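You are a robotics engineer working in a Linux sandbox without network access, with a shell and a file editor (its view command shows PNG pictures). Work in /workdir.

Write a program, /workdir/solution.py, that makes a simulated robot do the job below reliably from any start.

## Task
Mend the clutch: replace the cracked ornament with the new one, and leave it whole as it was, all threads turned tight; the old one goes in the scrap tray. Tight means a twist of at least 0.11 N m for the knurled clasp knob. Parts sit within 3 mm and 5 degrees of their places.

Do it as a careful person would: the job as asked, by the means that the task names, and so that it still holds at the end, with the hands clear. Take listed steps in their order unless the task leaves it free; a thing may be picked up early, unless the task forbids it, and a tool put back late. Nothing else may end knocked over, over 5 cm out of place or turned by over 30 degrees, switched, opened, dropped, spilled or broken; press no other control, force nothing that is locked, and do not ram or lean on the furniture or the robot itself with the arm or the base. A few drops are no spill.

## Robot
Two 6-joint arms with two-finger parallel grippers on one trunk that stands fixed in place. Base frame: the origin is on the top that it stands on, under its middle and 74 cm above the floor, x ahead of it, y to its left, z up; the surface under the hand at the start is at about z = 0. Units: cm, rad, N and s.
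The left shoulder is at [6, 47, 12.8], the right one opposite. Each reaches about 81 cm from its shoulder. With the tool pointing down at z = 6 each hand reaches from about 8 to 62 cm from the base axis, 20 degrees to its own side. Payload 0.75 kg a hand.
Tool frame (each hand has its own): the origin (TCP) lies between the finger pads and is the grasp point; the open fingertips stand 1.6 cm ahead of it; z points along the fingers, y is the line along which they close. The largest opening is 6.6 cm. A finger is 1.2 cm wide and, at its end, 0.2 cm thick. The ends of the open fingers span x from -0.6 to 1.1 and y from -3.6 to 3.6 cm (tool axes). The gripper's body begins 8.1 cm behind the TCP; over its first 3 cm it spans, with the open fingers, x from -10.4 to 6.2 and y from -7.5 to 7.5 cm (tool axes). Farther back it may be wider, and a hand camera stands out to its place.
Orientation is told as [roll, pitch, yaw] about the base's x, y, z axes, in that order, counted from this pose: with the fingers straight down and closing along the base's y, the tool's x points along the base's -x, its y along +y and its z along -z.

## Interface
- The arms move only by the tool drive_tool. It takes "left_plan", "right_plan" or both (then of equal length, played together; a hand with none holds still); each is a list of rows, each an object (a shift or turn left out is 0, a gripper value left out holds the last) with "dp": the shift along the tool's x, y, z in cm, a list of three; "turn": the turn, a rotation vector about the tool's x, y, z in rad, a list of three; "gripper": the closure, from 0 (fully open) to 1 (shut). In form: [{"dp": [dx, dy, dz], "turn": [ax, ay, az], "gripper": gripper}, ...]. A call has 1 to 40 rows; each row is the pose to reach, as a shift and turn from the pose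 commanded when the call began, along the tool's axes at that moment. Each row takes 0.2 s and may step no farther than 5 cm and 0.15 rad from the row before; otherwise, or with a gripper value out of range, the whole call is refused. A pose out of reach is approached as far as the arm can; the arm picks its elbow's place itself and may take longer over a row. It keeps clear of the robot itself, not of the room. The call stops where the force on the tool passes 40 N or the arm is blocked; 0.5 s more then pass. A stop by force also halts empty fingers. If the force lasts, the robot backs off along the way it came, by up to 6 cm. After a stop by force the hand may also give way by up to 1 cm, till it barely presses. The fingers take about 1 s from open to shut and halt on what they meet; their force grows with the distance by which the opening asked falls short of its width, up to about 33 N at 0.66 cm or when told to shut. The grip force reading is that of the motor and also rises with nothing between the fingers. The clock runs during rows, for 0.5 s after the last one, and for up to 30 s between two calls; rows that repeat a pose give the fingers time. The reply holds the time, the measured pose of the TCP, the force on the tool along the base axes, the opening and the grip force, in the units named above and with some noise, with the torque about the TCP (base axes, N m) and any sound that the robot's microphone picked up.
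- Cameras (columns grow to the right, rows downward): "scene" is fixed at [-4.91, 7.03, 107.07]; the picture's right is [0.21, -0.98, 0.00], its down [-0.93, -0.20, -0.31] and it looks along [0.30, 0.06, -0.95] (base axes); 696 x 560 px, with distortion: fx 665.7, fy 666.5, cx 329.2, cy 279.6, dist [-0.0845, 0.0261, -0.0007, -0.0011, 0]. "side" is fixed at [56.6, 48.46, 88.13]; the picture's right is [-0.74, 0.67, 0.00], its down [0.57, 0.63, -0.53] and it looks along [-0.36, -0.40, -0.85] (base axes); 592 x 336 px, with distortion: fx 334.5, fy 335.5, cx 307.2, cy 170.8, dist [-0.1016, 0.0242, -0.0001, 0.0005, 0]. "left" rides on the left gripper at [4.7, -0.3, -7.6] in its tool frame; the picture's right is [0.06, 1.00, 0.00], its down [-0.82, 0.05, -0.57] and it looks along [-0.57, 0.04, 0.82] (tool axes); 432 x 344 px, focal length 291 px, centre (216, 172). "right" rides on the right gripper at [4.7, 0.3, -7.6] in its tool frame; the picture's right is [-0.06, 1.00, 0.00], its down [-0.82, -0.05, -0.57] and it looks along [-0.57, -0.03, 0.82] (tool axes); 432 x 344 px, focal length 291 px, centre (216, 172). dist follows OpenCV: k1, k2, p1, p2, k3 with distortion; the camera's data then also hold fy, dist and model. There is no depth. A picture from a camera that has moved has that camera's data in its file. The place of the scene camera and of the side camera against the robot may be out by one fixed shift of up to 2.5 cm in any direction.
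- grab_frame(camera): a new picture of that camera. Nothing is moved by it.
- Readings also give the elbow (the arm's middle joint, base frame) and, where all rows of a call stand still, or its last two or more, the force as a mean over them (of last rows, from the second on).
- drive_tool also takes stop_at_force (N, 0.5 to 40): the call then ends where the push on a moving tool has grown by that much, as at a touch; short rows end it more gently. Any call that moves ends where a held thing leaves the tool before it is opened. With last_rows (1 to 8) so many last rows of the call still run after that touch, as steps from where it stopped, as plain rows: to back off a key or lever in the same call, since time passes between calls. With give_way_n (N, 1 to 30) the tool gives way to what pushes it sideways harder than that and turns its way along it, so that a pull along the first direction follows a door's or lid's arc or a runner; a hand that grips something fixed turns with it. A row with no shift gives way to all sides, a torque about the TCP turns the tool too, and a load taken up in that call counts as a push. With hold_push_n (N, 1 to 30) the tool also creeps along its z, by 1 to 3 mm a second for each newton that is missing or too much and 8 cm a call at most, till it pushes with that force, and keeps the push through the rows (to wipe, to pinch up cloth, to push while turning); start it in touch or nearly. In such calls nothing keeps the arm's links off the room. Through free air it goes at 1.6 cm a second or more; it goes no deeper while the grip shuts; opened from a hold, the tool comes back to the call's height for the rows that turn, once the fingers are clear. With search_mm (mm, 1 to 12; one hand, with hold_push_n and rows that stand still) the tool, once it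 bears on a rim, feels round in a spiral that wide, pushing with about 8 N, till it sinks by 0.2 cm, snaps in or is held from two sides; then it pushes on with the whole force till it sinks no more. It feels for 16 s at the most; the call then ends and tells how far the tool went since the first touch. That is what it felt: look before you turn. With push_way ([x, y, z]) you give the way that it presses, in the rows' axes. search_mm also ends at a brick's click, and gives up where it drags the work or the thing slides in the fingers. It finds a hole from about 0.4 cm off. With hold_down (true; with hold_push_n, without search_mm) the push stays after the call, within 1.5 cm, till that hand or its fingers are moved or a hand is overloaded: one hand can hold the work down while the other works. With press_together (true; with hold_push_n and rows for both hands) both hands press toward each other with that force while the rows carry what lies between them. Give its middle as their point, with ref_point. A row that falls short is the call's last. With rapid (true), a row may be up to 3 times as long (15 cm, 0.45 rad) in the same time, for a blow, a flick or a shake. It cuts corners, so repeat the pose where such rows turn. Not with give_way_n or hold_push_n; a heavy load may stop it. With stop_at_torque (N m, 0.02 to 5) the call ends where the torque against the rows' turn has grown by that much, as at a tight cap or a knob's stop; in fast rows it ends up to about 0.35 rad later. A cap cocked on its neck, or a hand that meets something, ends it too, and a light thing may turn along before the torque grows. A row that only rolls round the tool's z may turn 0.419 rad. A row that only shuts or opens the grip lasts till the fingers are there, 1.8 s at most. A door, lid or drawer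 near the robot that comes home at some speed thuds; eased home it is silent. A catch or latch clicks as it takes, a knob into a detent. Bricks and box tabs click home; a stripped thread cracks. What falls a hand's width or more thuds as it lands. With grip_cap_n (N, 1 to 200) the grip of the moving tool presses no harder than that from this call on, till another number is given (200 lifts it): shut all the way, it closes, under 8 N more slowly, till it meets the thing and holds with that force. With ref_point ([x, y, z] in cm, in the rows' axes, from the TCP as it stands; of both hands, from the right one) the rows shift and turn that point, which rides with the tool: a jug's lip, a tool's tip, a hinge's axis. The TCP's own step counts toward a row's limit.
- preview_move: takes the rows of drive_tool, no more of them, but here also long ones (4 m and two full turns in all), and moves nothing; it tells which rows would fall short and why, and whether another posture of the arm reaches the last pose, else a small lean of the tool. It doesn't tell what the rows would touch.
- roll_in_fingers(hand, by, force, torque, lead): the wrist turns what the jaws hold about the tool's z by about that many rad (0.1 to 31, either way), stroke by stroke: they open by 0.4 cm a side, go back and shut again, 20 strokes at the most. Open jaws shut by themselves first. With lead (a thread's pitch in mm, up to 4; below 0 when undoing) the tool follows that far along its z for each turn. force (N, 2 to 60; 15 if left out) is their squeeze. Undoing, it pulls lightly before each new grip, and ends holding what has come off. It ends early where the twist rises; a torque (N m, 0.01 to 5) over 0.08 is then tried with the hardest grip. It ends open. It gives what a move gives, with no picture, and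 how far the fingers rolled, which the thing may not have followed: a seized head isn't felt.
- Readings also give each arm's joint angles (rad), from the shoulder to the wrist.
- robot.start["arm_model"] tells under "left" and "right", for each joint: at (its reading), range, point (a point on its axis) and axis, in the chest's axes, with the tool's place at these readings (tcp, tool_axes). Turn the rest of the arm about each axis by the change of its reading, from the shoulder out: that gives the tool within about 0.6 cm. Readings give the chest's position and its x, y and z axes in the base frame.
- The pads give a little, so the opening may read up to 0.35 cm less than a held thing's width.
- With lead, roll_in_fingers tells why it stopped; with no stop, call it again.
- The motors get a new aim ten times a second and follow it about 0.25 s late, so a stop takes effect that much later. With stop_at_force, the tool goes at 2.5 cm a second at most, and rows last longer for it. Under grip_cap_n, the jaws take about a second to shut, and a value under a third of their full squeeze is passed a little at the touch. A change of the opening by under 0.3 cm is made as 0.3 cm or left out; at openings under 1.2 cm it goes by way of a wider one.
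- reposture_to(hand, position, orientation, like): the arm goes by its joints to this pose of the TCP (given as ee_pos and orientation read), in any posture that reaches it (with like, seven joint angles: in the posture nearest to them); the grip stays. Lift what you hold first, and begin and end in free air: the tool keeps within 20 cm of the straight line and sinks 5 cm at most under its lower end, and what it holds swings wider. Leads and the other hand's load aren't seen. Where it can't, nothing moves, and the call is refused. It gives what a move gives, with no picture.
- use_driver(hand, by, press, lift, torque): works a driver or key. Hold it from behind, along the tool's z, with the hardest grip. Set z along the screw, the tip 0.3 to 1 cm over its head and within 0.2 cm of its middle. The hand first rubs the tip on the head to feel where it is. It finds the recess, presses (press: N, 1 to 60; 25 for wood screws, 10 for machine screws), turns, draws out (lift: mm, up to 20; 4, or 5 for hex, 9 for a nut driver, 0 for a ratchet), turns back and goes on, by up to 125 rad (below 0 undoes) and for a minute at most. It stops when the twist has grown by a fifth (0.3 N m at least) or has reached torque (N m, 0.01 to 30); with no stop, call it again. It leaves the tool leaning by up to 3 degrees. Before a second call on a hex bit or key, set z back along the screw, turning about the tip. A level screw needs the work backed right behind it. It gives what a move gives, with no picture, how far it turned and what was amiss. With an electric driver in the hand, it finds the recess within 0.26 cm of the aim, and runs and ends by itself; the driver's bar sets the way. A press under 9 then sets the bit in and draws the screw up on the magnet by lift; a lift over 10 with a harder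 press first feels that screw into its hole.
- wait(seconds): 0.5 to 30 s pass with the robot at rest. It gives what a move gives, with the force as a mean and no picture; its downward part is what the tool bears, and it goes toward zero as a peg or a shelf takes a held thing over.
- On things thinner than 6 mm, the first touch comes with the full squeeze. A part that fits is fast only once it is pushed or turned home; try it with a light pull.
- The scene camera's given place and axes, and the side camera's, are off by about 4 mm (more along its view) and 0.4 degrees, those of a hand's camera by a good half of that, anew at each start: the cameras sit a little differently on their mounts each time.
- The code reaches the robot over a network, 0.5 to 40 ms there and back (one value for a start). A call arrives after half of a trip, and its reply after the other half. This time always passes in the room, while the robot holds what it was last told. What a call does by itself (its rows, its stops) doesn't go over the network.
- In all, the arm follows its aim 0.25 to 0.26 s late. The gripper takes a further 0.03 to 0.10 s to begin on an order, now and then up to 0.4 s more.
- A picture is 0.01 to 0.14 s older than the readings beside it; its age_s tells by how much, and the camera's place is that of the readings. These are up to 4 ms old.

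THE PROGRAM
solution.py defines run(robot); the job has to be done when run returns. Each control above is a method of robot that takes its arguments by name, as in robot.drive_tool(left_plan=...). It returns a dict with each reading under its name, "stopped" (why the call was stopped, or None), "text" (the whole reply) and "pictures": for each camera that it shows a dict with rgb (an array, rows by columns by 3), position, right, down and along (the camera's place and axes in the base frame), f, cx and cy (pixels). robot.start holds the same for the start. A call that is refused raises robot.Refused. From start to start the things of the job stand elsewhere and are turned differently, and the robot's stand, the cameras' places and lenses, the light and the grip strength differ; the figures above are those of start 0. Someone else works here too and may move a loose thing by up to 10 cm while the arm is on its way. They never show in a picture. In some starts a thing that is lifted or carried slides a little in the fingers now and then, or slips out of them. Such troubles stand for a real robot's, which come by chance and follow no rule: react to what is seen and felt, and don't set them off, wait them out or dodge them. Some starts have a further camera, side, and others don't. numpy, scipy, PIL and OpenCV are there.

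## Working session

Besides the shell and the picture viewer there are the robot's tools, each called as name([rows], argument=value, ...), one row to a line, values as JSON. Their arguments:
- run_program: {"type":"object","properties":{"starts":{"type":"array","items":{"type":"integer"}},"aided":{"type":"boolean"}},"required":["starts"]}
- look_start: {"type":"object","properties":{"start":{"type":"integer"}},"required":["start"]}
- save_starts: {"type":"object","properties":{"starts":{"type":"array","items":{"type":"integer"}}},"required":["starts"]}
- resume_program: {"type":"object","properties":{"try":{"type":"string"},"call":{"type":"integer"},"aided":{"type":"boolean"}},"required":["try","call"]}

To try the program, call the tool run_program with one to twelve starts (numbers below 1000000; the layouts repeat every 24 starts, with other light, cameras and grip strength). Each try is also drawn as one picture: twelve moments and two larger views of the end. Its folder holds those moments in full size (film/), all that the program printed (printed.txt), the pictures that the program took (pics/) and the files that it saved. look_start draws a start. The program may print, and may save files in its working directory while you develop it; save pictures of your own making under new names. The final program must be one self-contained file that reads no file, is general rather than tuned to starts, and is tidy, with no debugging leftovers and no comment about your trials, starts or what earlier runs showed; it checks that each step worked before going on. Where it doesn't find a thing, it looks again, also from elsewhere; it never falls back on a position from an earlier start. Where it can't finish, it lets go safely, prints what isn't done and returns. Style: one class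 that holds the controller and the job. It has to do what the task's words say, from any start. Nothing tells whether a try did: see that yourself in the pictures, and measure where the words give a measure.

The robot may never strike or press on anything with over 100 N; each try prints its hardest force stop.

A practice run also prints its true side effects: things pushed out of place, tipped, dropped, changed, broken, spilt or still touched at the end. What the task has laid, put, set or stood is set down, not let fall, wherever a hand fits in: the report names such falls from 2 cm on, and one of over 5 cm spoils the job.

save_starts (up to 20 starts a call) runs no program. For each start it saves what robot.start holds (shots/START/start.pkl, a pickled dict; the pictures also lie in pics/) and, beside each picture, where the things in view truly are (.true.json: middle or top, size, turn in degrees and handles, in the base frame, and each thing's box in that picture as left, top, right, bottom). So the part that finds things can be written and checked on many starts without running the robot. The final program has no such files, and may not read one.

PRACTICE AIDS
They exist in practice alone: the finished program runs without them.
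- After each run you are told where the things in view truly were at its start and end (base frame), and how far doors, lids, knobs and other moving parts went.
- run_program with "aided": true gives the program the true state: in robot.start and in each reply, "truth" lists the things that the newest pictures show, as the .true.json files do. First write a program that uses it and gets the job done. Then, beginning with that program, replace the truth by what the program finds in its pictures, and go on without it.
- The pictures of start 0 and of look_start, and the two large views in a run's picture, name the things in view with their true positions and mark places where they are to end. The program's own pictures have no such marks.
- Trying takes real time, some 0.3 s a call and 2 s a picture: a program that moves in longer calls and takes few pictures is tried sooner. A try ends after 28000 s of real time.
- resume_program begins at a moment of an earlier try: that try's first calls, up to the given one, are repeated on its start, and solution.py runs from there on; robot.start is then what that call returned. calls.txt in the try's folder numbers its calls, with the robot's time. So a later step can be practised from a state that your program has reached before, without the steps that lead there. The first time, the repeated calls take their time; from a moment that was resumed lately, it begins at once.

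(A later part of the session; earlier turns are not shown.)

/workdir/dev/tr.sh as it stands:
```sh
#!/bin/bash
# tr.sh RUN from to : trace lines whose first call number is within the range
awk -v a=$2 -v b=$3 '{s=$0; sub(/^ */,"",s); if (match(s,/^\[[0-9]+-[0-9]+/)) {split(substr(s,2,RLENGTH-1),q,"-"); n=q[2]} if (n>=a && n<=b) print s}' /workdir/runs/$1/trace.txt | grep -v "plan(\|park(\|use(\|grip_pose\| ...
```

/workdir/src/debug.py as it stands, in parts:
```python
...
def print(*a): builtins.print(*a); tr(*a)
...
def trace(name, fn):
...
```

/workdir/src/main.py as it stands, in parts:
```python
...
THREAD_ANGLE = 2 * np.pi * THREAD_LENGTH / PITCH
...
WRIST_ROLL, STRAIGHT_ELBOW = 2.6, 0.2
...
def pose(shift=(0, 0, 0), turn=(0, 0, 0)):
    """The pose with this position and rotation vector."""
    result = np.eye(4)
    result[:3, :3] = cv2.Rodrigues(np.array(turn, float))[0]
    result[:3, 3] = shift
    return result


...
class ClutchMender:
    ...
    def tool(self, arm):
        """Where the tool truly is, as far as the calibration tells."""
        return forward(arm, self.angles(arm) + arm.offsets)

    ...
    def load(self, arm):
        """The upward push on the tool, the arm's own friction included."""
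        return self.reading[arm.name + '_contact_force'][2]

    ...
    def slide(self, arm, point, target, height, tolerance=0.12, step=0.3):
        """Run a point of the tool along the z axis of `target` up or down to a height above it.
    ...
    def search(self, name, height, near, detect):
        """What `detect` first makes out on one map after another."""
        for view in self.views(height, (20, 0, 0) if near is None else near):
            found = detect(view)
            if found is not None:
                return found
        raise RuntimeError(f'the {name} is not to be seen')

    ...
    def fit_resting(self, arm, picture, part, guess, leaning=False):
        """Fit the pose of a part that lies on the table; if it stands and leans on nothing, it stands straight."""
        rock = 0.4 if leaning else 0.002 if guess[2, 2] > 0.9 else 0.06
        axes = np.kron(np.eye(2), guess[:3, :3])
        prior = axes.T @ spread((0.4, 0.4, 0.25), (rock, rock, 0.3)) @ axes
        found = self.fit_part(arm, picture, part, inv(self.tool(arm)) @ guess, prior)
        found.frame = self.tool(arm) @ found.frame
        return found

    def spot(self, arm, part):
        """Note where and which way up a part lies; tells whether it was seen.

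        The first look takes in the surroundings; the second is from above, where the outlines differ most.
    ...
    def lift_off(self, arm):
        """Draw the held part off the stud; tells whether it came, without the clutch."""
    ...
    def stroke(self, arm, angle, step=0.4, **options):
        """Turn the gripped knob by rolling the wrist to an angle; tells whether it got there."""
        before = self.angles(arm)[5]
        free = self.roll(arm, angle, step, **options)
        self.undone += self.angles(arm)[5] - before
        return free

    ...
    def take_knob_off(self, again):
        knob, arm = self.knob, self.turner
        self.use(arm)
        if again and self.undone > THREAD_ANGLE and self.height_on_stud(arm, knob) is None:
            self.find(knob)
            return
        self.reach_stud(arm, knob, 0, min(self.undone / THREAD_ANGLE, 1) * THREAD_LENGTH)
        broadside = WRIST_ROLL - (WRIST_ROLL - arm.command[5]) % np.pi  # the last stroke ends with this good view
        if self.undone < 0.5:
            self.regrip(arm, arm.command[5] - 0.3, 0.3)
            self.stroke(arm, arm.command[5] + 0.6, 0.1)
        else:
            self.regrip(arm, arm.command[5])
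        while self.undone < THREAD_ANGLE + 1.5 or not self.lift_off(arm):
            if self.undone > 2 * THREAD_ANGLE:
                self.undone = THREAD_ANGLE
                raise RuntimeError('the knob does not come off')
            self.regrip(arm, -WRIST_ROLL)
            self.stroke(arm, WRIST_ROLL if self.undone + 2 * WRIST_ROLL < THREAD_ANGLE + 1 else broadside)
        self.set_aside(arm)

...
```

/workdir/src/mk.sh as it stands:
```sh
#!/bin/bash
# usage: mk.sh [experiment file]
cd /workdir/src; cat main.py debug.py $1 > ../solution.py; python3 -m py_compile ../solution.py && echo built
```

```bash
cd /workdir; cat > dev/k4.py <<'E'
import glob,re,numpy as np
rows=[]
for d in sorted(glob.glob('/workdir/runs/0[2-5]*')):
    try: T=open(d+'/trace.txt').read()
    except Exception: continue
    T=T.split('take_knob_off(')[0]
    S=re.findall(r'stroke\(\w+,([-\d.]+).*?(?:TRUE \[([^\]]*)\] tilt (\d+).*?)? undone ([\d.]+)',T)
    lifts=re.findall(r'lift_off\(\w+\) -> (\w+)',T)
    for k,(a,tr,tilt,u) in enumerate(S):
        if 37.3<float(u)<41.6: rows.append((float(u),tr,tilt,'LAST' if k==len(S)-1 else '',lifts,d[-12:]))
    if 'False' in lifts: print(d[-12:],[s[3] for s in S[-4:]],lifts)
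for r in sorted(rows)[::2]: print(*r)
E
python3 dev/k4.py | cut -c1-120 | head -70; cd runs/055_start192; ls pics | grep png | tr '\n' ' '
```

```text
/040_start97 ['5.0', '1.6', '1.5', '1.5'] ['False']
041_start100 ['0.6', '0.5', '0.5', '0.4'] ['False']
042_start113 ['36.9', '42.0', '47.2', '47.2'] ['False', 'False']
044_start102 ['5.0', '1.5', '1.5', '1.4'] ['True', 'False']
049_start149 ['1.5', '1.4', '1.4', '1.3'] ['False']
40.3  0.  -0.1  3.5 1  ['True'] 046_start154
40.3 -0.2  0.   3.5 2  ['True'] 052_start155
40.3 0.  0.  3.5 1  ['True'] 045_start131
40.6 -0.1  0.   3.5 1  ['True'] 045_start138
40.6 -0.1 -0.1  3.5 1  ['True'] 052_start162
40.6 0.  0.  3.5 1  ['True'] 045_start140
40.6 0.  0.  3.5 1  ['True'] 057_start196
40.6 0.  0.  3.5 2  ['True'] 046_start148
40.6 0.  0.  3.5 2  ['True'] 052_start173
40.6 0.1 0.  3.5 1  ['True'] 053_start170
40.7 -0.1  0.   3.5 1  ['True'] 043_start124
40.7 -0.1  0.   3.5 1  ['True'] 053_start172
40.7 0.  0.  3.5 1  ['True'] 043_start120
40.7 0.  0.  3.5 1  ['True'] 043_start129
40.7 0.  0.  3.5 2  ['True'] 053_start160
40.7 0.  0.  3.5 2  ['True'] 057_start192
40.7 0.1 0.  3.5 1  ['True'] 046_start144
40.9 -0.1  0.   3.5 1 LAST ['True'] 046_start151
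40.9 -0.1  0.   3.5 2 LAST ['True'] 052_start159
40.9 0.  0.  3.5 2 LAST ['True'] 043_start127
41.0 -0.1  0.   3.5 2 LAST ['True'] 043_start113
41.0 -0.2  0.   3.5 1 LAST ['True'] 053_start169
41.0 0.  0.  3.5 1 LAST ['True'] 052_start161
41.0 0.  0.  3.5 2 LAST ['True'] 057_start185
41.4 -0.1  0.   3.5 1 LAST ['True'] 043_start126
41.4 0.  0.  3.5 1 LAST ['True'] 043_start128
41.4 0.  0.  3.5 1 LAST ['True'] 046_start146
41.4 0.  0.  3.5 1 LAST ['True'] 052_start157
41.4 0.  0.  3.5 2 LAST ['True'] 053_start165
41.4 0.1 0.  3.5 1 LAST ['True'] 045_start133
41.5  0.  -0.1  3.5 2 LAST ['True'] 043_start122
41.5 0.  0.1 3.5 2 LAST ['True'] 053_start167
000_left.png 000_right.png 000_scene.png 000_side.png 003_scene.png 004_scene.png 005_scene.png 007_left.png 009_left.png 012_left.png 013_left.png 015_left.png 018_left.png 023_left.png 025_left.png 106_left.png 109_left.png 135_left.png 142_left.png 161_left.png 175_left.png 180_left.png 198_left.png 201_scene.png 205_left.png 210_left.png 213_left.png 228_left.png 231_left.png 236_left.png 246_left.png 256_left.png 262_left.png 276_left.png 281_left.png 286_left.png 289_left.png 300_left.png 309_left.png 311_left.png 315_scene.png 319_left.png 323_left.png 326_left.png 342_left.png 345_left.png 354_left.png 356_left.png 358_scene.png 359_scene.png 363_left.png 368_left.png 370_left.png 381_left.png 384_left.png 411_left.png 416_left.png 420_left.png 426_left.png 429_left.png 432_left.png 437_left.png 448_left.png 455_left.png 470_left.png 472_left.png 474_left.png 475_left.png 477_left.png 479_left.png 481_left.png 484_left.png 493_left.png 568_left.png 
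```

```bash
cd /workdir; cat > dev/pp.py <<'E'
import cv2,numpy as np,glob,sys
run,a,b=sys.argv[1],int(sys.argv[2]),int(sys.argv[3])
fs=[f for f in sorted(glob.glob(f'/workdir/runs/{run}/pics/*.png')) if a<=int(f.split('/')[-1].split('_')[0])<=b][:12]
ims=[]
for f in fs:
    im=cv2.resize(cv2.imread(f),(324,258),interpolation=cv2.INTER_AREA); cv2.putText(im,f.split('/')[-1],(3,14),0,0.5,(255,0,0),1); ims.append(im)
ims+=[np.zeros_like(ims[0])]*(-len(ims)%4)
cv2.imwrite('/tmp/m.png',np.vstack([np.hstack(ims[i:i+4]) for i in range(0,len(ims),4)]))
E
python3 dev/pp.py 055_start192 276 345
```

```text
(no output)
```

View /tmp/m.png

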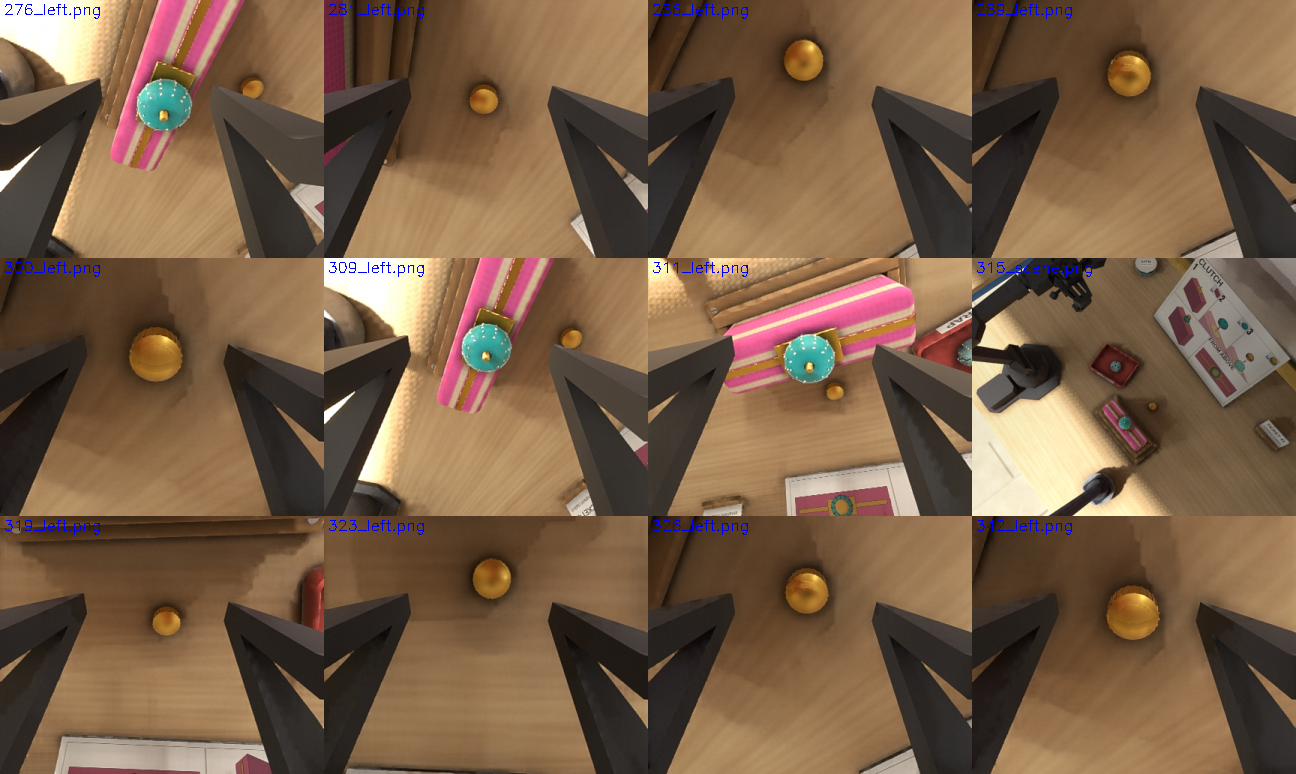

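```bash
cd /workdir; dev/tr.sh 053_start174 240 300 200 | grep -v "watch_clutch\|settle"; cat > dev/k5.py <<'E'
import glob,re,numpy as np
rows=[]
for d in sorted(glob.glob('/workdir/runs/04[2-9]*')+glob.glob('/workdir/runs/05*')+glob.glob('/workdir/runs/03[01]*')):
    try: L=open(d+'/trace.txt').read().split('\n')
    except Exception: continue
    for i,l in enumerate(L):
        m=re.search(r'reach_table\(\w+,([a-z ]+),.*-> True',l)
        if not m: continue
        sl=next((x for x in L[i-4:i][::-1] if 'slide(' in x),''); 
        h=re.search(r'watch_held.*-> (\w+).* held T\[([^\]]*)\]',L[i+2]) if i+2<len(L) else None
        if not h: continue
        nxt='\n'.join(L[i:i+14]); 
        rows.append((m[1],'-> True' in sl,float(h[2].split()[2]),'left the tool' in nxt,d[-12:],re.search(r'\[(\d+)',l)[1]))
for part in ('knob','new ornament'):
    for ok in (True,False):
        z=np.array([r[2] for r in rows if r[0]==part and r[1]==ok]); s=np.array([r[3] for r in rows if r[0]==part and r[1]==ok])
        if len(z): print(part,ok,len(z),np.percentile(z,[0,10,50,90,100]).round(2),'slips',s.sum(),z[s])
print([r for r in rows if r[2]>1.15 or not r[1]])
E
python3 dev/k5.py
```

```text
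[244-244 t295] stays(right,knob) -> True hits 55 share 0.69 rest [13.88 -1.7   2.06] axis [-0. -0.  1.] TRUE [12.9, -1.7, 1.0] tilt 0
[251-258 t306] slide(right,[ 0.1  -0.    0.85],T[13.88 -1.7   2.06]z[0. 0.],0,0.12,0.40) -> True
[259-259 t306] stays(right,knob) -> True hits 44 share 0.55 rest [13.87 -1.7   1.78] axis [-0.  0.  1.] TRUE [12.9, -1.7, 1.0] tilt 0
[239-259 t306] reach_table(right,knob,T[13.53 -2.    2.98]z[-0. -0.]) -> True
[260-260 t307] grasp(right,knob,T[13.87 -1.7   1.78]z[0. 0.]) TRUE [12.9, -1.7, 1.0] tilt 0 undone 41.4 tw 0.09 open 2.28 F [-0.4, 0.9, 4.5] M [-0.04, 0.03, 0.09]
[263-262 t309] watch_held(right,..) -> True hits 32 share 0.67 held T[-0.17  0.    1.66]z[ 0.3 -0.3] TRUE [12.8, -2.4, 2.6] tilt 2
[230-262 t309] pick_up(right,knob,0) -> True
[230-262 t309] fetch(knob,[right],[0]) -> {arm=right lean=0 yaws=[2.30,-0.01]}
!! 264 drive_tool stopped in row 20 (right hand): the held thing left the tool; the commanded pose is now the measured one [('heard', 'thud')]
[263-265 t318] offer(right,-0.01,0) -> RAISED
[263-265 t318] start_thread(right,-0.01) -> RAISED
[230-265 t318] put_knob_on(False) -> RAISED
Could not screw the knob on tight: the knob slipped out of the fingers.
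[266-268 t324] let_go()
[269-272 t331] height_on_stud(right,knob) hits 109 share 0.92
[276-276 t336] search(knob,1.00,[20.52 -0.99  0.  ],..) -> [ -2.26 -20.19   1.  ]
[273-276 t336] find(knob)
[278-285 t351] spot(right,knob) -> True hits 68 share 0.85 rest [ -2.27 -19.62   1.21] axis [-0. -0.  1.] TRUE [-2.7, -19.6, 1.0] tilt 0
[287-287 t354] stays(right,knob) -> True hits 44 share 0.55 rest [ -2.18 -19.76   1.49] axis [-0. -0.  1.] TRUE [-2.7, -19.6, 1.0] tilt 0
[289-292 t357] slide(right,[0.1  0.   0.85],T[ -2.18 -19.76   1.49]z[0. 0.],0,0.12,0.40) -> True
[293-293 t357] stays(right,knob) -> True hits 49 share 0.61 rest [ -2.08 -19.77   1.22] axis [-0. -0.  1.] TRUE [-2.7, -19.6, 1.0] tilt 0
[286-293 t357] reach_table(right,knob,T[ -2.3  -19.53   2.06]z[-0.  0.]) -> True
[294-294 t359] grasp(right,knob,T[ -2.08 -19.77   1.22]z[0. 0.]) TRUE [-2.8, -19.7, 1.0] tilt 0 undone 41.4 tw -0.02 open 2.34 F [-0.7, 0.6, 1.4] M [0.03, 0.04, -0.02]
[297-296 t360] watch_held(right,..) -> True hits 35 share 0.70 held T[-0.12 -0.03  1.17]z[ 0.6 -0.1] TRUE [-2.6, -20.3, 3.3] tilt 1
[277-296 t360] pick_up(right,knob,0) -> True
[277-296 t360] fetch(knob,[right],[0]) -> {arm=right lean=0 yaws=[1.87,-0.01]}
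!! 297 drive_tool stopped in row 7 (right hand): the held thing left the tool; the commanded pose is now the measured one [('heard', 'thud')]
[297-298 t364] offer(right,-0.01,0) -> RAISED
[297-298 t364] start_thread(right,-0.01) -> RAISED
[269-298 t364] put_knob_on(True) -> RAISED
Could not screw the knob on tight: the knob slipped out of the fingers.
knob True 128 [0.39 0.71 0.88 1.14 1.66] slips 10 [0.86 1.11 0.78 0.97 1.06 0.82 0.86 1.66 1.17 1.06]
new ornament True 97 [0.49 0.7  0.89 1.04 1.11] slips 1 [0.94]
[('knob', True, 1.21, False, '/031_start84', '239'), ('knob', True, 1.6, False, '/031_start90', '248'), ('knob', True, 1.19, False, '042_start108', '232'), ('knob', True, 1.21, False, '042_start110', '657'), ('knob', True, 1.4, False, '043_start123', '253'), ('knob', True, 1.19, False, '044_start102', '300'), ('knob', True, 1.21, False, '044_start102', '353'), ('knob', True, 1.17, False, '046_start154', '248'), ('knob', True, 1.43, False, '053_start170', '293'), ('knob', True, 1.66, True, '053_start174', '239'), ('knob', True, 1.17, True, '053_start174', '286'), ('knob', True, 1.3, False, '057_start192', '243'), ('knob', True, 1.2, False, '057_start196', '266')]
```

```bash
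cd /workdir; cat > dev/k6.py <<'E'
import glob,re,numpy as np
np.set_printoptions(precision=2,suppress=True,linewidth=170)
rows=[]
for d in sorted(glob.glob('/workdir/runs/04[2-9]*')+glob.glob('/workdir/runs/05*')+glob.glob('/workdir/runs/03[01]*')):
    try: L=open(d+'/trace.txt').read().split('\n')
    except Exception: continue
    floor={}; seq=[]
    for i,l in enumerate(L):
        m=re.search(r'calibrate\((\w+)\).*floor ([-\d.]+)',l)
        if m: floor[m[1]]=float(m[2])
        m=re.search(r'(spot|stays)\((\w+),([a-z ]+)\) -> True hits (\d+) share ([\d.]+) rest \[([^\]]*)\] axis \[([^\]]*)\]',l)
        if m and m[2] in floor:
            if m[1]=='spot': seq=[]
            seq.append((float(m[6].split()[2])-floor[m[2]]-1,float(m[5]))); up=float(m[7].split()[2]); xy=np.array(m[6].split(),float)[:2]; who=m[2]
        m=re.search(r'reach_table\(\w+,([a-z ]+),.*-> True',l)
        if not m or len(seq)!=3 or up<0.95: continue
        h=re.search(r'watch_held.*-> (\w+).* held T\[([^\]]*)\]',L[i+2]) if i+2<len(L) else None
        if h and abs(seq[0][0])<3: rows.append((m[1],[s[0] for s in seq]+[seq[2][1],float(h[2].split()[2]),np.linalg.norm(xy-(6,47 if who=='left' else -47))],d[-12:]))
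for part in ('new ornament','knob'):
    A=np.array([r[1] for r in rows if r[0]==part]); print(part,len(A),'spot stays1 stays2 share held reach'); print(np.percentile(A,[0,5,25,50,75,95,100],axis=0)); print('sd',A.std(0))
    e=A[:,2]-(A[:,4]-(0.85 if part=='knob' else 0.95))-(A[:,2]-A[:,1]); print('table height by held',np.percentile(e,[0,5,25,50,75,95,100]),e.std(), 'corr reach',np.corrcoef(e,A[:,5])[0,1])
for r in rows:
    if r[0]=='knob' and r[1][4]>1.12: print(r[2],np.array(r[1]))
E
python3 dev/k6.py
```

```text
new ornament 95 spot stays1 stays2 share held reach
[[-0.18 -0.17 -0.27  0.64  0.49 22.3 ]
 [-0.05 -0.07 -0.1   0.69  0.63 28.65]
 [ 0.04  0.04 -0.01  0.72  0.81 31.89]
 [ 0.11  0.1   0.04  0.76  0.89 41.32]
 [ 0.2   0.17  0.13  0.8   0.98 53.39]
 [ 0.34  0.33  0.27  0.9   1.08 64.15]
 [ 0.46  0.42  0.32  0.95  1.11 67.15]]
sd [ 0.12  0.11  0.12  0.07  0.13 12.46]
table height by held [-0.18 -0.07  0.04  0.16  0.28  0.52  0.73] 0.17640214695837333 corr reach 0.2902013109799224
knob 126 spot stays1 stays2 share held reach
[[-0.54 -0.21 -0.11  0.54  0.39 24.76]
 [-0.31 -0.04 -0.01  0.61  0.66 31.43]
 [-0.14  0.15  0.11  0.72  0.77 40.18]
 [ 0.09  0.24  0.19  0.78  0.88 44.27]
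 [ 0.22  0.34  0.26  0.81  1.01 45.24]
 [ 0.61  0.58  0.38  0.88  1.21 50.85]
 [ 1.02  0.9   0.62  0.96  1.66 57.61]]
sd [0.3  0.19 0.13 0.08 0.19 5.82]
table height by held [-0.18  0.01  0.11  0.18  0.28  0.45  0.56] 0.13837266877838486 corr reach 0.2868220826370644
/031_start84 [ 0.36  0.62  0.5   0.88  1.21 44.91]
/031_start90 [ 0.85  0.77  0.61  0.74  1.6  44.22]
042_start108 [ 0.4   0.59  0.29  0.78  1.19 50.5 ]
042_start110 [-0.25  0.42  0.25  0.72  1.21 44.3 ]
043_start123 [ 0.69  0.71  0.2   0.59  1.4  44.6 ]
046_start154 [ 0.45  0.4   0.27  0.68  1.17 39.77]
053_start170 [ 1.02  0.8   0.55  0.82  1.43 43.6 ]
053_start174 [ 0.97  0.9   0.62  0.55  1.66 45.98]
053_start174 [ 0.05  0.33  0.06  0.61  1.17 28.4 ]
057_start192 [ 0.93  0.8   0.51  0.91  1.3  44.17]
057_start196 [ 0.37  0.47  0.24  0.79  1.2  42.01]
```

```bash
cd /workdir; cp src/main.py src/main_v19.py; python3 - <<'E'
p='/workdir/src/main.py'; s=open(p).read()
def rep(a,b,n=1):
    global s
    assert s.count(a)==n,(s.count(a),a); s=s.replace(a,b)
rep('''        rock = 0.4 if leaning else 0.002 if guess[2, 2] > 0.9 else 0.06
''','''        standing = guess[2, 2] > 0.9 and not leaning
        rock = 0.002 if standing else 0.4 if leaning else 0.06
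''')
rep('''        found.frame = self.tool(arm) @ found.frame
        return found
''','''        found.frame = self.tool(arm) @ found.frame
        if standing and part is self.knob:  # the ground tells its distance better than its outline does
            ray = (found.frame - self.tool(arm) @ arm.mount)[:3, 3]
            found.frame = pose(ray * (guess - found.frame)[2, 3] / ray[2]) @ found.frame
        return found
''')
rep("if again and self.undone > THREAD_ANGLE and self.height_on_stud","if again and self.undone > THREAD_ANGLE - np.pi and self.height_on_stud")
rep("while self.undone < THREAD_ANGLE + 1.5 or not self.lift_off(arm):","while self.undone < THREAD_ANGLE - 0.5 or not self.lift_off(arm):")
rep('''            self.stroke(arm, WRIST_ROLL if self.undone + 2 * WRIST_ROLL < THREAD_ANGLE + 1 else broadside)
''','''            release = THREAD_ANGLE - self.undone - WRIST_ROLL  # no stroke is to end just where the thread does
            self.stroke(arm, broadside if release < broadside - 0.7 else min(release - 1, WRIST_ROLL))
''')
open(p,'w').write(s)
E
awk 'length>120' src/main.py; src/mk.sh
```

```text
built
```

run_program(starts=[180,192,174,170,90,123,196,155,202,203,204,205], aided=true)

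```text
start 180: the program ran to its end; ended at 491 s after 412 calls; force stops 0; side effects: none; picture: runs/058_start180/film.png
truly, at the start (base frame, cm): ornament middle [15.7, -19.0, 1.0], turned 71.0 degrees; knurled clasp knob middle [29.0, 0.0, 15.1], turned -90.0 degrees; cracked ornament middle [29.0, 0.0, 13.1], turned -90.0 degrees; scrap tray top [21.6, 22.2, 0.4], turned -93.0 degrees; box clutch middle [29.0, 0.0, 8.0], turned -90.0 degrees; scrap tray middle [21.6, 22.2, 1.3], turned -93.0 degrees; leaflet middle [66.4, -2.2, 13.3], turned -92.0 degrees
truly, at the end (base frame, cm): ornament middle [29.0, 0.1, 13.1], turned 6.0 degrees; knurled clasp knob middle [29.0, 0.1, 15.1], turned -46.0 degrees; cracked ornament middle [22.1, 21.5, 1.4], turned -136.0 degrees; scrap tray top [21.6, 22.2, 0.4], turned -93.0 degrees; scrap tray middle [21.6, 22.2, 1.3], turned -93.0 degrees
      [389-404 t480] tighten(left) -> 0.23
The clutch is mended.
real 478 cpu 31 sim 491.4

start 192: the program ran to its end; ended at 410 s after 340 calls; force stops 0; side effects: none; picture: runs/058_start192/film.png
truly, at the start (base frame, cm): ornament middle [36.8, -8.2, 1.0], turned -28.0 degrees; knurled clasp knob middle [19.0, 10.0, 15.1], turned -90.0 degrees; cracked ornament middle [19.0, 10.0, 13.1], turned -90.0 degrees; scrap tray top [30.2, 29.9, 0.4], turned -72.0 degrees; scrap tray middle [30.2, 29.9, 1.3], turned -72.0 degrees; box clutch middle [19.0, 10.0, 8.0], turned -90.0 degrees; leaflet middle [61.6, 14.7, 13.3], turned -95.0 degrees
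truly, at the end (base frame, cm): ornament middle [19.0, 10.0, 13.1], turned 30.0 degrees; knurled clasp knob middle [19.0, 10.0, 15.1], turned 81.0 degrees; cracked ornament middle [30.2, 29.5, 1.4], turned -106.0 degrees; scrap tray top [30.2, 29.9, 0.4], turned -72.0 degrees; scrap tray middle [30.2, 29.9, 1.3], turned -72.0 degrees; box clutch middle [19.0, 10.0, 8.0], turned -90.0 degrees; repair ticket middle [55.4, -23.0, 3.1], turned -90.0 degrees
      [319-333 t400] tighten(left) -> 0.23
The clutch is mended.
real 417 cpu 24 sim 410.3

start 174: the program ran to its end; ended at 745 s after 571 calls; force stops 0; side effects: none; picture: runs/058_start174/film.png
truly, at the start (base frame, cm): ornament middle [16.6, -20.5, 1.0], turned 36.0 degrees; knurled clasp knob middle [24.0, 0.0, 15.1], turned -90.0 degrees; cracked ornament middle [24.0, 0.0, 13.1], turned -90.0 degrees; scrap tray top [17.6, 25.8, 0.4], turned -79.0 degrees; box clutch middle [24.0, 0.0, 8.0], turned -90.0 degrees; scrap tray middle [17.6, 25.8, 1.3], turned -79.0 degrees; leaflet middle [67.1, 0.7, 13.3], turned -93.0 degrees; repair ticket middle [60.4, -33.0, 3.1], turned -90.0 degrees
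truly, at the end (base frame, cm): ornament middle [24.0, -0.1, 13.1], turned -31.0 degrees; knurled clasp knob middle [24.0, -0.1, 15.1], turned -35.0 degrees; cracked ornament middle [18.6, 24.8, 1.4], turned -116.0 degrees; scrap tray top [17.6, 25.8, 0.4], turned -79.0 degrees; scrap tray middle [17.6, 25.8, 1.3], turned -79.0 degrees; repair ticket middle [60.4, -33.0, 3.1], turned -90.0 degrees
      !! 234 drive_tool stopped in row 5 (right hand): the held thing left the tool; the commanded pose is now the measured one []
Could not screw the knob on tight: the knob slipped out of the fingers.
      !! 275 drive_tool stopped in row 7 (right hand): the held thing left the tool; the commanded pose is now the measured one [('heard', 'thud')]
Could not screw the knob on tight: the knob slipped out of the fingers.
      [550-563 t732] tighten(right) -> 0.24
The clutch is mended.
real 691 cpu 48 sim 744.8

start 170: the program ran to its end; ended at 451 s after 376 calls; force stops 0; side effects: none; picture: runs/058_start170/film.png
truly, at the start (base frame, cm): ornament middle [40.6, -8.0, 1.0], turned 121.0 degrees; knurled clasp knob middle [29.0, 0.0, 15.1], turned -90.0 degrees; cracked ornament middle [29.0, 0.0, 13.1], turned -90.0 degrees; scrap tray top [28.4, 34.4, 0.4], turned -128.0 degrees; box clutch middle [29.0, 0.0, 8.0], turned -90.0 degrees; scrap tray middle [28.4, 34.4, 1.3], turned -128.0 degrees; leaflet middle [60.1, -3.4, 13.3], turned -75.0 degrees
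truly, at the end (base frame, cm): ornament middle [28.9, 0.1, 13.1], turned 60.0 degrees; knurled clasp knob middle [28.9, 0.1, 15.1], turned 53.0 degrees; cracked ornament middle [29.1, 34.4, 1.4], turned -125.0 degrees; scrap tray top [28.4, 34.4, 0.4], turned -128.0 degrees; scrap tray middle [28.4, 34.4, 1.3], turned -128.0 degrees
      [353-368 t439] tighten(left) -> 0.29
The clutch is mended.
real 457 cpu 27 sim 451.1

start 90: the program ran to its end; ended at 540 s after 437 calls; force stops 0; side effects: none; picture: runs/058_start90/film.png
truly, at the start (base frame, cm): ornament middle [33.5, -11.4, 1.0], turned 124.0 degrees; knurled clasp knob middle [24.0, 0.0, 15.1], turned -90.0 degrees; cracked ornament middle [24.0, 0.0, 13.1], turned -90.0 degrees; scrap tray top [40.6, 17.2, 0.4], turned -60.0 degrees; box clutch middle [24.0, 0.0, 8.0], turned -90.0 degrees; scrap tray middle [40.6, 17.2, 1.3], turned -60.0 degrees; leaflet middle [62.2, 7.4, 13.3], turned -93.0 degrees; repair ticket middle [60.4, -33.0, 3.1], turned -90.0 degrees
truly, at the end (base frame, cm): ornament middle [24.0, 0.0, 13.1], turned 119.0 degrees; knurled clasp knob middle [24.0, 0.0, 15.1], turned -116.0 degrees; cracked ornament middle [40.5, 17.1, 1.4], turned -98.0 degrees; scrap tray top [40.6, 17.2, 0.4], turned -60.0 degrees; scrap tray middle [40.6, 17.2, 1.3], turned -60.0 degrees; repair ticket middle [60.4, -33.0, 3.1], turned -90.0 degrees
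      [415-429 t528] tighten(left) -> 0.22
The clutch is mended.
real 507 cpu 31 sim 540.3

start 123: the program ran to its end; ended at 430 s after 350 calls; force stops 0; side effects: none; picture: runs/058_start123/film.png
truly, at the start (base frame, cm): ornament middle [38.7, 0.4, 1.0], turned -6.0 degrees; knurled clasp knob middle [29.0, 5.0, 15.1], turned -90.0 degrees; cracked ornament middle [29.0, 5.0, 13.1], turned -90.0 degrees; scrap tray top [22.2, 28.2, 0.4], turned -68.0 degrees; scrap tray middle [22.2, 28.2, 1.3], turned -68.0 degrees; box clutch middle [29.0, 5.0, 8.0], turned -90.0 degrees; leaflet middle [61.2, 11.7, 13.3], turned -98.0 degrees
truly, at the end (base frame, cm): ornament middle [28.9, 5.0, 13.1], turned 0.0 degrees; knurled clasp knob middle [28.9, 4.9, 15.1], turned 73.0 degrees; cracked ornament middle [23.2, 28.2, 1.4], turned -121.0 degrees; scrap tray top [22.2, 28.4, 0.4], turned -67.0 degrees; scrap tray middle [22.2, 28.4, 1.3], turned -67.0 degrees
Could not take the knob off: the knob slipped out of the fingers.
      [327-343 t420] tighten(left) -> 0.26
The clutch is mended.
real 437 cpu 26 sim 429.6

start 196: the program ran to its end; ended at 617 s after 465 calls; force stops 0; side effects: none; picture: runs/058_start196/film.png
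truly, at the start (base frame, cm): ornament middle [43.3, -4.9, 1.0], turned -160.0 degrees; knurled clasp knob middle [24.0, 5.0, 15.1], turned -90.0 degrees; cracked ornament middle [24.0, 5.0, 13.1], turned -90.0 degrees; scrap tray top [35.0, 27.1, 0.4], turned -70.0 degrees; box clutch middle [24.0, 5.0, 8.0], turned -90.0 degrees; scrap tray middle [35.0, 27.1, 1.3], turned -70.0 degrees; leaflet middle [64.4, 10.0, 13.3], turned -95.0 degrees
truly, at the end (base frame, cm): ornament middle [24.1, 4.9, 13.1], turned 150.0 degrees; knurled clasp knob middle [24.1, 4.9, 15.1], turned 47.0 degrees; cracked ornament middle [34.9, 26.8, 1.4], turned -110.0 degrees; scrap tray top [35.0, 27.1, 0.4], turned -70.0 degrees; scrap tray middle [35.0, 27.1, 1.3], turned -70.0 degrees
      !! 97 drive_tool stopped in row 13 (left hand): the held thing left the tool; the commanded pose is now the measured one [('heard', 'thud, thud')]
Could not take the knob off: the knob slipped out of the fingers.
Could not fit the new ornament: the right arm does not reach that far.
Could not fit the new ornament: the new ornament is not where it was.
      [445-458 t606] tighten(left) -> 0.24
The clutch is mended.
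real 589 cpu 47 sim 616.7

start 155: the program ran to its end; ended at 572 s after 472 calls; force stops 0; side effects: none; picture: runs/058_start155/film.png
truly, at the start (base frame, cm): ornament middle [30.8, -15.4, 1.0], turned -24.0 degrees; knurled clasp knob middle [29.0, 10.0, 15.1], turned -90.0 degrees; cracked ornament middle [29.0, 10.0, 13.1], turned -90.0 degrees; scrap tray top [24.2, 35.5, 0.4], turned -68.0 degrees; box clutch middle [29.0, 10.0, 8.0], turned -90.0 degrees; scrap tray middle [24.2, 35.5, 1.3], turned -68.0 degrees; leaflet middle [61.0, 12.1, 13.3], turned -92.0 degrees
truly, at the end (base frame, cm): ornament middle [29.0, 10.1, 13.1], turned 179.0 degrees; knurled clasp knob middle [29.0, 10.1, 15.1], turned -89.0 degrees; cracked ornament middle [23.4, 35.1, 1.4], turned -102.0 degrees; scrap tray top [24.2, 35.5, 0.4], turned -68.0 degrees; scrap tray middle [24.2, 35.5, 1.3], turned -68.0 degrees; box clutch middle [29.0, 10.1, 8.0], turned -91.0 degrees
      !! 110 drive_tool stopped in row 1 (left hand): the held thing left the tool; the commanded pose is now the measured one []
Could not take the knob off: the knob slipped out of the fingers.
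Could not fit the new ornament: the new ornament and the stud are not made out.
      [451-465 t562] tighten(left) -> 0.29
The clutch is mended.
real 548 cpu 37 sim 571.6

start 202: the program ran to its end; ended at 562 s after 507 calls; force stops 0; side effects: none; picture: runs/058_start202/film.png
truly, at the start (base frame, cm): ornament middle [43.3, 0.7, 1.0], turned -177.0 degrees; knurled clasp knob middle [29.0, 10.0, 15.1], turned -90.0 degrees; cracked ornament middle [29.0, 10.0, 13.1], turned -90.0 degrees; scrap tray top [24.4, 36.5, 0.4], turned -84.0 degrees; scrap tray middle [24.4, 36.5, 1.3], turned -84.0 degrees; box clutch middle [29.0, 10.0, 8.0], turned -90.0 degrees; leaflet middle [63.1, 21.6, 13.3], turned -79.0 degrees
truly, at the end (base frame, cm): ornament middle [29.0, 10.1, 13.1], turned -119.0 degrees; knurled clasp knob middle [29.0, 10.1, 15.1], turned 71.0 degrees; cracked ornament middle [24.0, 35.9, 1.4], turned -115.0 degrees; scrap tray top [24.4, 36.5, 0.4], turned -84.0 degrees; scrap tray middle [24.4, 36.5, 1.3], turned -84.0 degrees; box clutch middle [29.0, 10.1, 8.0], turned -91.0 degrees
      [310-327 t402] tighten(left) -> 0.12
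      [334-352 t424] tighten(left) -> 0.12
      [359-375 t444] tighten(left) -> 0.14
      [382-397 t463] tighten(left) -> 0.16
      [403-419 t483] tighten(left) -> 0.13
      [427-445 t505] tighten(left) -> 0.11
      [452-470 t527] tighten(left) -> 0.13
      [481-500 t552] tighten(left) -> 0.18
The clutch is mended.
real 543 cpu 24 sim 561.9

start 203: the program ran to its end; ended at 461 s after 386 calls; force stops 0; side effects: none; picture: runs/058_start203/film.png
truly, at the start (base frame, cm): ornament middle [30.8, -15.4, 1.0], turned -24.0 degrees; knurled clasp knob middle [29.0, 10.0, 15.1], turned -90.0 degrees; cracked ornament middle [29.0, 10.0, 13.1], turned -90.0 degrees; scrap tray top [24.2, 35.5, 0.4], turned -68.0 degrees; scrap tray middle [24.2, 35.5, 1.3], turned -68.0 degrees; box clutch middle [29.0, 10.0, 8.0], turned -90.0 degrees
truly, at the end (base frame, cm): ornament middle [29.0, 10.0, 13.1], turned 27.0 degrees; knurled clasp knob middle [29.0, 10.0, 15.1], turned 69.0 degrees; cracked ornament middle [23.6, 34.9, 1.4], turned -100.0 degrees; scrap tray top [24.2, 35.5, 0.4], turned -68.0 degrees; scrap tray middle [24.2, 35.5, 1.3], turned -68.0 degrees; box clutch middle [29.0, 10.0, 8.0], turned -91.0 degrees
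      [339-359 t434] tighten(left) -> 0.18
      [365-379 t451] tighten(left) -> 0.26
The clutch is mended.
real 470 cpu 24 sim 460.9

start 204: the program ran to its end; ended at 475 s after 402 calls; force stops 0; side effects: none; picture: runs/058_start204/film.png
truly, at the start (base frame, cm): ornament middle [15.7, -19.0, 1.0], turned 71.0 degrees; knurled clasp knob middle [29.0, 0.0, 15.1], turned -90.0 degrees; cracked ornament middle [29.0, 0.0, 13.1], turned -90.0 degrees; scrap tray top [21.6, 22.2, 0.4], turned -93.0 degrees; box clutch middle [29.0, 0.0, 8.0], turned -90.0 degrees; scrap tray middle [21.6, 22.2, 1.3], turned -93.0 degrees; leaflet middle [66.4, -2.2, 13.3], turned -92.0 degrees
truly, at the end (base frame, cm): ornament middle [29.0, 0.0, 13.1], turned 3.0 degrees; knurled clasp knob middle [29.0, -0.1, 15.1], turned -50.0 degrees; cracked ornament middle [22.0, 21.3, 1.4], turned -136.0 degrees; scrap tray top [21.6, 22.2, 0.4], turned -93.0 degrees; scrap tray middle [21.6, 22.2, 1.3], turned -93.0 degrees
Could not put the cracked ornament in the tray: the fingers did not get hold of the cracked ornament.
      [377-394 t464] tighten(right) -> 0.25
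The clutch is mended.
real 467 cpu 30 sim 475.1

start 205: the program ran to its end; ended at 465 s after 375 calls; force stops 0; side effects: none; picture: runs/058_start205/film.png
truly, at the start (base frame, cm): ornament middle [6.4, -16.5, 1.0], turned -71.0 degrees; knurled clasp knob middle [24.0, -10.0, 15.1], turned -90.0 degrees; cracked ornament middle [24.0, -10.0, 13.1], turned -90.0 degrees; scrap tray top [39.6, 17.4, 0.4], turned -72.0 degrees; box clutch middle [24.0, -10.0, 8.0], turned -90.0 degrees; scrap tray middle [39.6, 17.4, 1.3], turned -72.0 degrees; thread spool middle [72.0, 46.0, 2.8], turned -90.0 degrees; ribbon reel middle [70.8, 35.0, 1.3], turned -40.0 degrees; leaflet middle [62.3, -1.1, 13.3], turned -92.0 degrees
truly, at the end (base frame, cm): ornament middle [24.0, -10.0, 13.1], turned -151.0 degrees; knurled clasp knob middle [24.0, -10.0, 15.1], turned -52.0 degrees; cracked ornament middle [39.6, 16.8, 1.4], turned -86.0 degrees; scrap tray top [39.6, 18.2, 0.4], turned -72.0 degrees; box clutch middle [24.0, -10.0, 8.0], turned -91.0 degrees; scrap tray middle [39.6, 18.2, 1.3], turned -72.0 degrees; repair ticket middle [60.4, -43.0, 3.1], turned -90.0 degrees
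      [351-368 t456] tighten(right) -> 0.30
The clutch is mended.
real 470 cpu 27 sim 465.3
```

```bash
cd /workdir; dev/tr.sh 058_start202 296 380 190 | grep -v "centre(\|regrip(" | sed 's/rel \[[^]]*\] tilt [0-9.]* //; s/cl \[[^]]*\] [0-9]* //' | cut -c1-170 | head -70; python3 - <<'E'
import pickle
for run in ('058_start202','058_start170','058_start203','057_start179'):
    L=[e for e in pickle.load(open(f'/workdir/runs/{run}/log.pkl','rb')) if e[0]!='state']
    print(run,[e[2]['left_grasp_force'] for e in L[-30:-12] if 'left_grasp_force' in e[2]][:8])
E
```

```text
[296-296 t348] grasp(left,knob,T[29.07  9.42 15.47]z[-0.2 -0.3]) TRUE [0.  0.  3.2] tilt 0 yaw 68.0 undone 20.6 tw -0.04 open 2.35 F [
[297-297 t353] stroke(left,-2.60,0.40) -> True TRUE [0.1 0.  3.2] tilt 0 yaw 129.0 undone 15.4 tw 0.10 open 2.35 F [-2.6, 2.2, 0.1] M 
[300-300 t358] grasp(left,knob,T[29.07  9.42 15.41]z[-0.2 -0.3]) TRUE [0.  0.  3.2] tilt 0 yaw 128.0 undone 15.4 tw -0.12 open 2.38 F 
[301-301 t363] stroke(left,-2.60,0.40) -> True TRUE [0.  0.  3.1] tilt 0 yaw -173.0 undone 10.2 tw 0.09 open 2.33 F [0.7, -1.6, -1.1] 
[304-304 t368] grasp(left,knob,T[29.07  9.42 15.34]z[-0.2 -0.3]) TRUE [0.  0.  3.1] tilt 0 yaw -173.0 undone 10.2 tw -0.10 open 2.42 F
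[305-305 t374] stroke(left,-2.60,0.40) -> True TRUE [0. 0. 3.] tilt 0 yaw -104.0 undone 5.0 tw 0.14 open 2.38 F [-1.1, 2.3, 0.7] M [-0.11
[308-308 t379] grasp(left,knob,T[29.07  9.42 15.28]z[-0.2 -0.3]) TRUE [-0.1  0.   3. ] tilt 0 yaw -105.0 undone 5.0 tw -0.10 open 2.38
!! 309 drive_tool stopped in row 25 (left hand): the torque grew by the amount asked; the commanded pose is now the measured one []
[309-309 t387] stroke(left,-2.60,0.14) -> False TRUE [-0.1  0.   3. ] tilt 0 yaw 78.0 undone 1.8 tw -0.24 open 2.35 F [0.0, 0.0, 1.3] 
[322-322 t398] grasp(left,knob,T[29.07  9.42 15.23]z[-0.2 -0.3]) TRUE [0. 0. 3.] tilt 0 yaw 78.0 undone 1.8 tw 0.08 open 2.42 F [1.7, 
[323-323 t399] stroke(left,0.65) -> True TRUE [0. 0. 3.] tilt 0 yaw 76.0 undone 1.8 tw 0.22 open 2.42 F [-2.7, 2.3, -0.2] M [-0.11, -0
[324-324 t400] stroke(left,0.60) -> True TRUE [0. 0. 3.] tilt 0 yaw 76.0 undone 1.8 tw 0.19 open 2.4 F [-2.3, 3.2, 0.7] M [-0.17, -0.0
[325-325 t400] stroke(left,0.55) -> True TRUE [0. 0. 3.] tilt 0 yaw 76.0 undone 1.7 tw 0.14 open 2.38 F [-2.8, 5.0, -0.1] M [-0.01, -0
[326-326 t401] stroke(left,0.50) -> True TRUE [0. 0. 3.] tilt 0 yaw 76.0 undone 1.7 tw 0.11 open 2.35 F [-4.6, 6.6, 0.8] M [-0.17, 0.0
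[327-327 t402] stroke(left,0.45) -> True TRUE [0. 0. 3.] tilt 0 yaw 76.0 undone 1.6 tw 0.08 open 2.33 F [-0.1, -0.3, 1.1] M [0.05, 0.0
[310-327 t402] tighten(left) -> 0.12
[332-332 t407] grasp(left,knob,T[29.07  9.42 15.23]z[-0.2 -0.3]) TRUE [0. 0. 3.] tilt 1 yaw 76.0 undone 1.6 tw -0.02 open 2.38 F [0.5,
!! 333 drive_tool stopped in row 3 (left hand): the torque grew by the amount asked; the commanded pose is now the measured one []
[333-333 t408] stroke(left,-2.60,0.14) -> False TRUE [-0.1  0.   3. ] tilt 0 yaw 75.0 undone 1.5 tw -0.23 open 2.38 F [1.1, 0.2, 0.4] M [
[347-347 t420] grasp(left,knob,T[29.07  9.42 15.23]z[-0.2 -0.3]) TRUE [0. 0. 3.] tilt 0 yaw 75.0 undone 1.5 tw 0.02 open 2.42 F [0.2, -2.9
[348-348 t420] stroke(left,0.65) -> True TRUE [0. 0. 3.] tilt 0 yaw 74.0 undone 1.5 tw 0.21 open 2.42 F [-1.4, -1.0, -0.7] M [0.0, 0.03, 
[349-349 t421] stroke(left,0.60) -> True TRUE [0. 0. 3.] tilt 0 yaw 74.0 undone 1.4 tw 0.22 open 2.42 F [-0.6, -1.9, -0.3] M [0.05, 0.01,
[350-350 t422] stroke(left,0.55) -> True TRUE [0. 0. 3.] tilt 0 yaw 74.0 undone 1.4 tw 0.17 open 2.4 F [1.6, -4.3, 2.1] M [0.02, 0.07, 0.
[351-351 t423] stroke(left,0.50) -> True TRUE [0. 0. 3.] tilt 0 yaw 74.0 undone 1.3 tw 0.14 open 2.38 F [1.6, -3.0, 1.5] M [0.03, -0.02, 
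[352-352 t424] stroke(left,0.45) -> True TRUE [0. 0. 3.] tilt 0 yaw 74.0 undone 1.3 tw 0.05 open 2.33 F [2.0, -5.9, 2.1] M [0.02, 0.04, 0
[334-352 t424] tighten(left) -> 0.12
[357-357 t429] grasp(left,knob,T[29.07  9.42 15.23]z[-0.2 -0.3]) TRUE [0. 0. 3.] tilt 1 yaw 74.0 undone 1.3 tw -0.06 open 2.38 F [-2.1
!! 358 drive_tool stopped in row 3 (left hand): the torque grew by the amount asked; the commanded pose is now the measured one []
[358-358 t430] stroke(left,-2.60,0.14) -> False TRUE [0. 0. 3.] tilt 0 yaw 75.0 undone 1.2 tw -0.22 open 2.4 F [2.6, -2.2, 2.2] M [0.01, 0
[370-370 t440] grasp(left,knob,T[29.07  9.42 15.23]z[-0.2 -0.3]) TRUE [0. 0. 3.] tilt 0 yaw 75.0 undone 1.2 tw -0.00 open 2.42 F [-0.6
[371-371 t441] stroke(left,0.65) -> True TRUE [0. 0. 3.] tilt 0 yaw 74.0 undone 1.2 tw 0.24 open 2.42 F [0.3, -1.1, 0.0] M [-0.01, 0.0
[372-372 t441] stroke(left,0.60) -> True TRUE [0. 0. 3.] tilt 0 yaw 74.0 undone 1.1 tw 0.21 open 2.42 F [0.8, -0.7, 0.3] M [-0.07, 0.0
[373-373 t442] stroke(left,0.55) -> True TRUE [0. 0. 3.] tilt 0 yaw 74.0 undone 1.1 tw 0.20 open 2.4 F [0.1, -1.6, 0.1] M [-0.07, 0.01
[374-374 t443] stroke(left,0.50) -> True TRUE [0. 0. 3.] tilt 0 yaw 74.0 undone 1.0 tw 0.17 open 2.38 F [0.1, -2.2, 0.8] M [-0.02, 0.0
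[375-375 t444] stroke(left,0.45) -> True TRUE [0. 0. 3.] tilt 0 yaw 74.0 undone 1.0 tw 0.05 open 2.35 F [0.5, -1.0, -0.3] M [-0.06, 0.
[359-375 t444] tighten(left) -> 0.14
[380-380 t449] grasp(left,knob,T[29.07  9.42 15.22]z[-0.2 -0.3]) TRUE [0. 0. 3.] tilt 0 yaw 74.0 undone 1.0 tw -0.01 open 2.38 F [-0.6
!! 381 drive_tool stopped in row 3 (left hand): the torque grew by the amount asked; the commanded pose is now the measured one []
058_start202 [0.1, 28.9, 28.6, 0.0, 0.0, 0.0, 0.0, 0.0]
058_start170 [0.1, 0.1, 0.1, 0.1, 27.3, 28.1, 0.0, 0.0]
058_start203 [28.0, 27.6, 27.2, 0.2, 0.0, 0.1, 28.0, 28.1]
057_start179 [33.1, 32.9, 0.2, 0.0, 0.1, 0.0, 32.9, 32.9]
```

```bash
cd /workdir; cat > dev/k7.py <<'E'
import glob,re,sys,numpy as np
for d in sorted(sum([glob.glob(f'/workdir/runs/{p}') for p in sys.argv[1:]],[])):
    L=open(d+'/trace.txt').read().split('\n')
    out=[];cur=[];y0=None
    for l in L:
        m=re.search(r'stroke\(\w+,([-\d.]+)(,0.\d+)?\) -> (\w+).*yaw ([-\d.]+) cl.* tw ([-\d.]+) open ([\d.]+)',l)
        if m:
            y=float(m[4])
            if m[3]=='False' and y0 is None: y0=y
            if m[2] is None and y0 is not None: cur.append(f'{(y0-y+180)%360-180:.0f}:{m[5][1:] if m[5][0]=="0" else m[5]}/{m[6][2:]}')
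        m=re.search(r'tighten\(\w+\) -> ([\d.]+)',l)
        if m: out.append(' '.join(cur)+' => '+m[1]); cur=[]
    print(d[-8:],'\n         '.join(out))
E
python3 dev/k7.py '058_*' '057_*'
```

```text
start179 2:.24/39 2:.24/39 2:.18/38 2:.08/34 => 0.14
         7:.38/41 7:.31/41 => 0.27
start180 1:.21/35 1:.29/34 3:.29/34 3:.31/34 => 0.22
start183 1:.28/39 1:.30/37 2:.29/37 2:.32/37 2:.26/34 2:.27/34 3:.33/34 4:.33/34 => 0.24
start185 1:.26/41 2:.24/41 2:.22/41 2:.22/41 2:.14/38 => 0.17
         3:.26/41 3:.25/41 3:.24/41 4:.19/41 4:.17/39 4:.19/38 4:.17/37 4:.19/35 4:.28/35 4:.32/35 4:.35/37 => 0.25
start191 2:.32/29 4:.39/29 => 0.26
start192 2:.28/35 5:.36/35 => 0.24
start193 2:.23/34 5:.31/34 8:.33/34 => 0.24
start196 3:.30/38 5:.37/38 => 0.24
start123 0:.14/32 1:.17/31 1:.34/29 4:.35/29 => 0.26
start155 1:.34/29 3:.45/29 => 0.29
start170 2:.36/38 5:.39/38 => 0.29
start174 2:.28/4 4:.35/4 => 0.24
start180 1:.28/37 2:.30/37 2:.32/37 => 0.23
start192 3:.31/37 5:.31/37 => 0.23
start196 2:.33/35 5:.36/35 => 0.24
start202 2:.22/42 2:.19/4 2:.14/38 2:.11/35 2:.08/33 => 0.12
         4:.21/42 4:.22/42 4:.17/4 4:.14/38 4:.05/33 => 0.12
         4:.24/42 4:.21/42 4:.20/4 4:.17/38 4:.05/35 => 0.14
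         4:.26/42 4:.25/42 4:.19/4 4:.13/38 => 0.16
         4:.23/42 4:.24/42 4:.20/4 4:.11/38 => 0.13
         5:.23/42 5:.20/42 5:.18/4 5:.13/38 5:.09/35 => 0.11
         6:.24/42 7:.25/42 7:.22/42 7:.17/4 7:.18/38 6:.06/33 => 0.13
         7:.30/42 7:.24/42 7:.23/42 7:.20/4 7:.14/38 => 0.18
start203 2:.33/42 2:.25/39 2:.23/39 2:.16/37 => 0.18
         8:.37/42 8:.34/42 => 0.26
start204 2:.25/35 3:.30/38 4:.33/38 => 0.25
start205 2:.27/35 4:.28/35 5:.21/35 7:.36/37 8:.40/37 => 0.30
_start90 2:.32/41 2:.29/41 => 0.22
```

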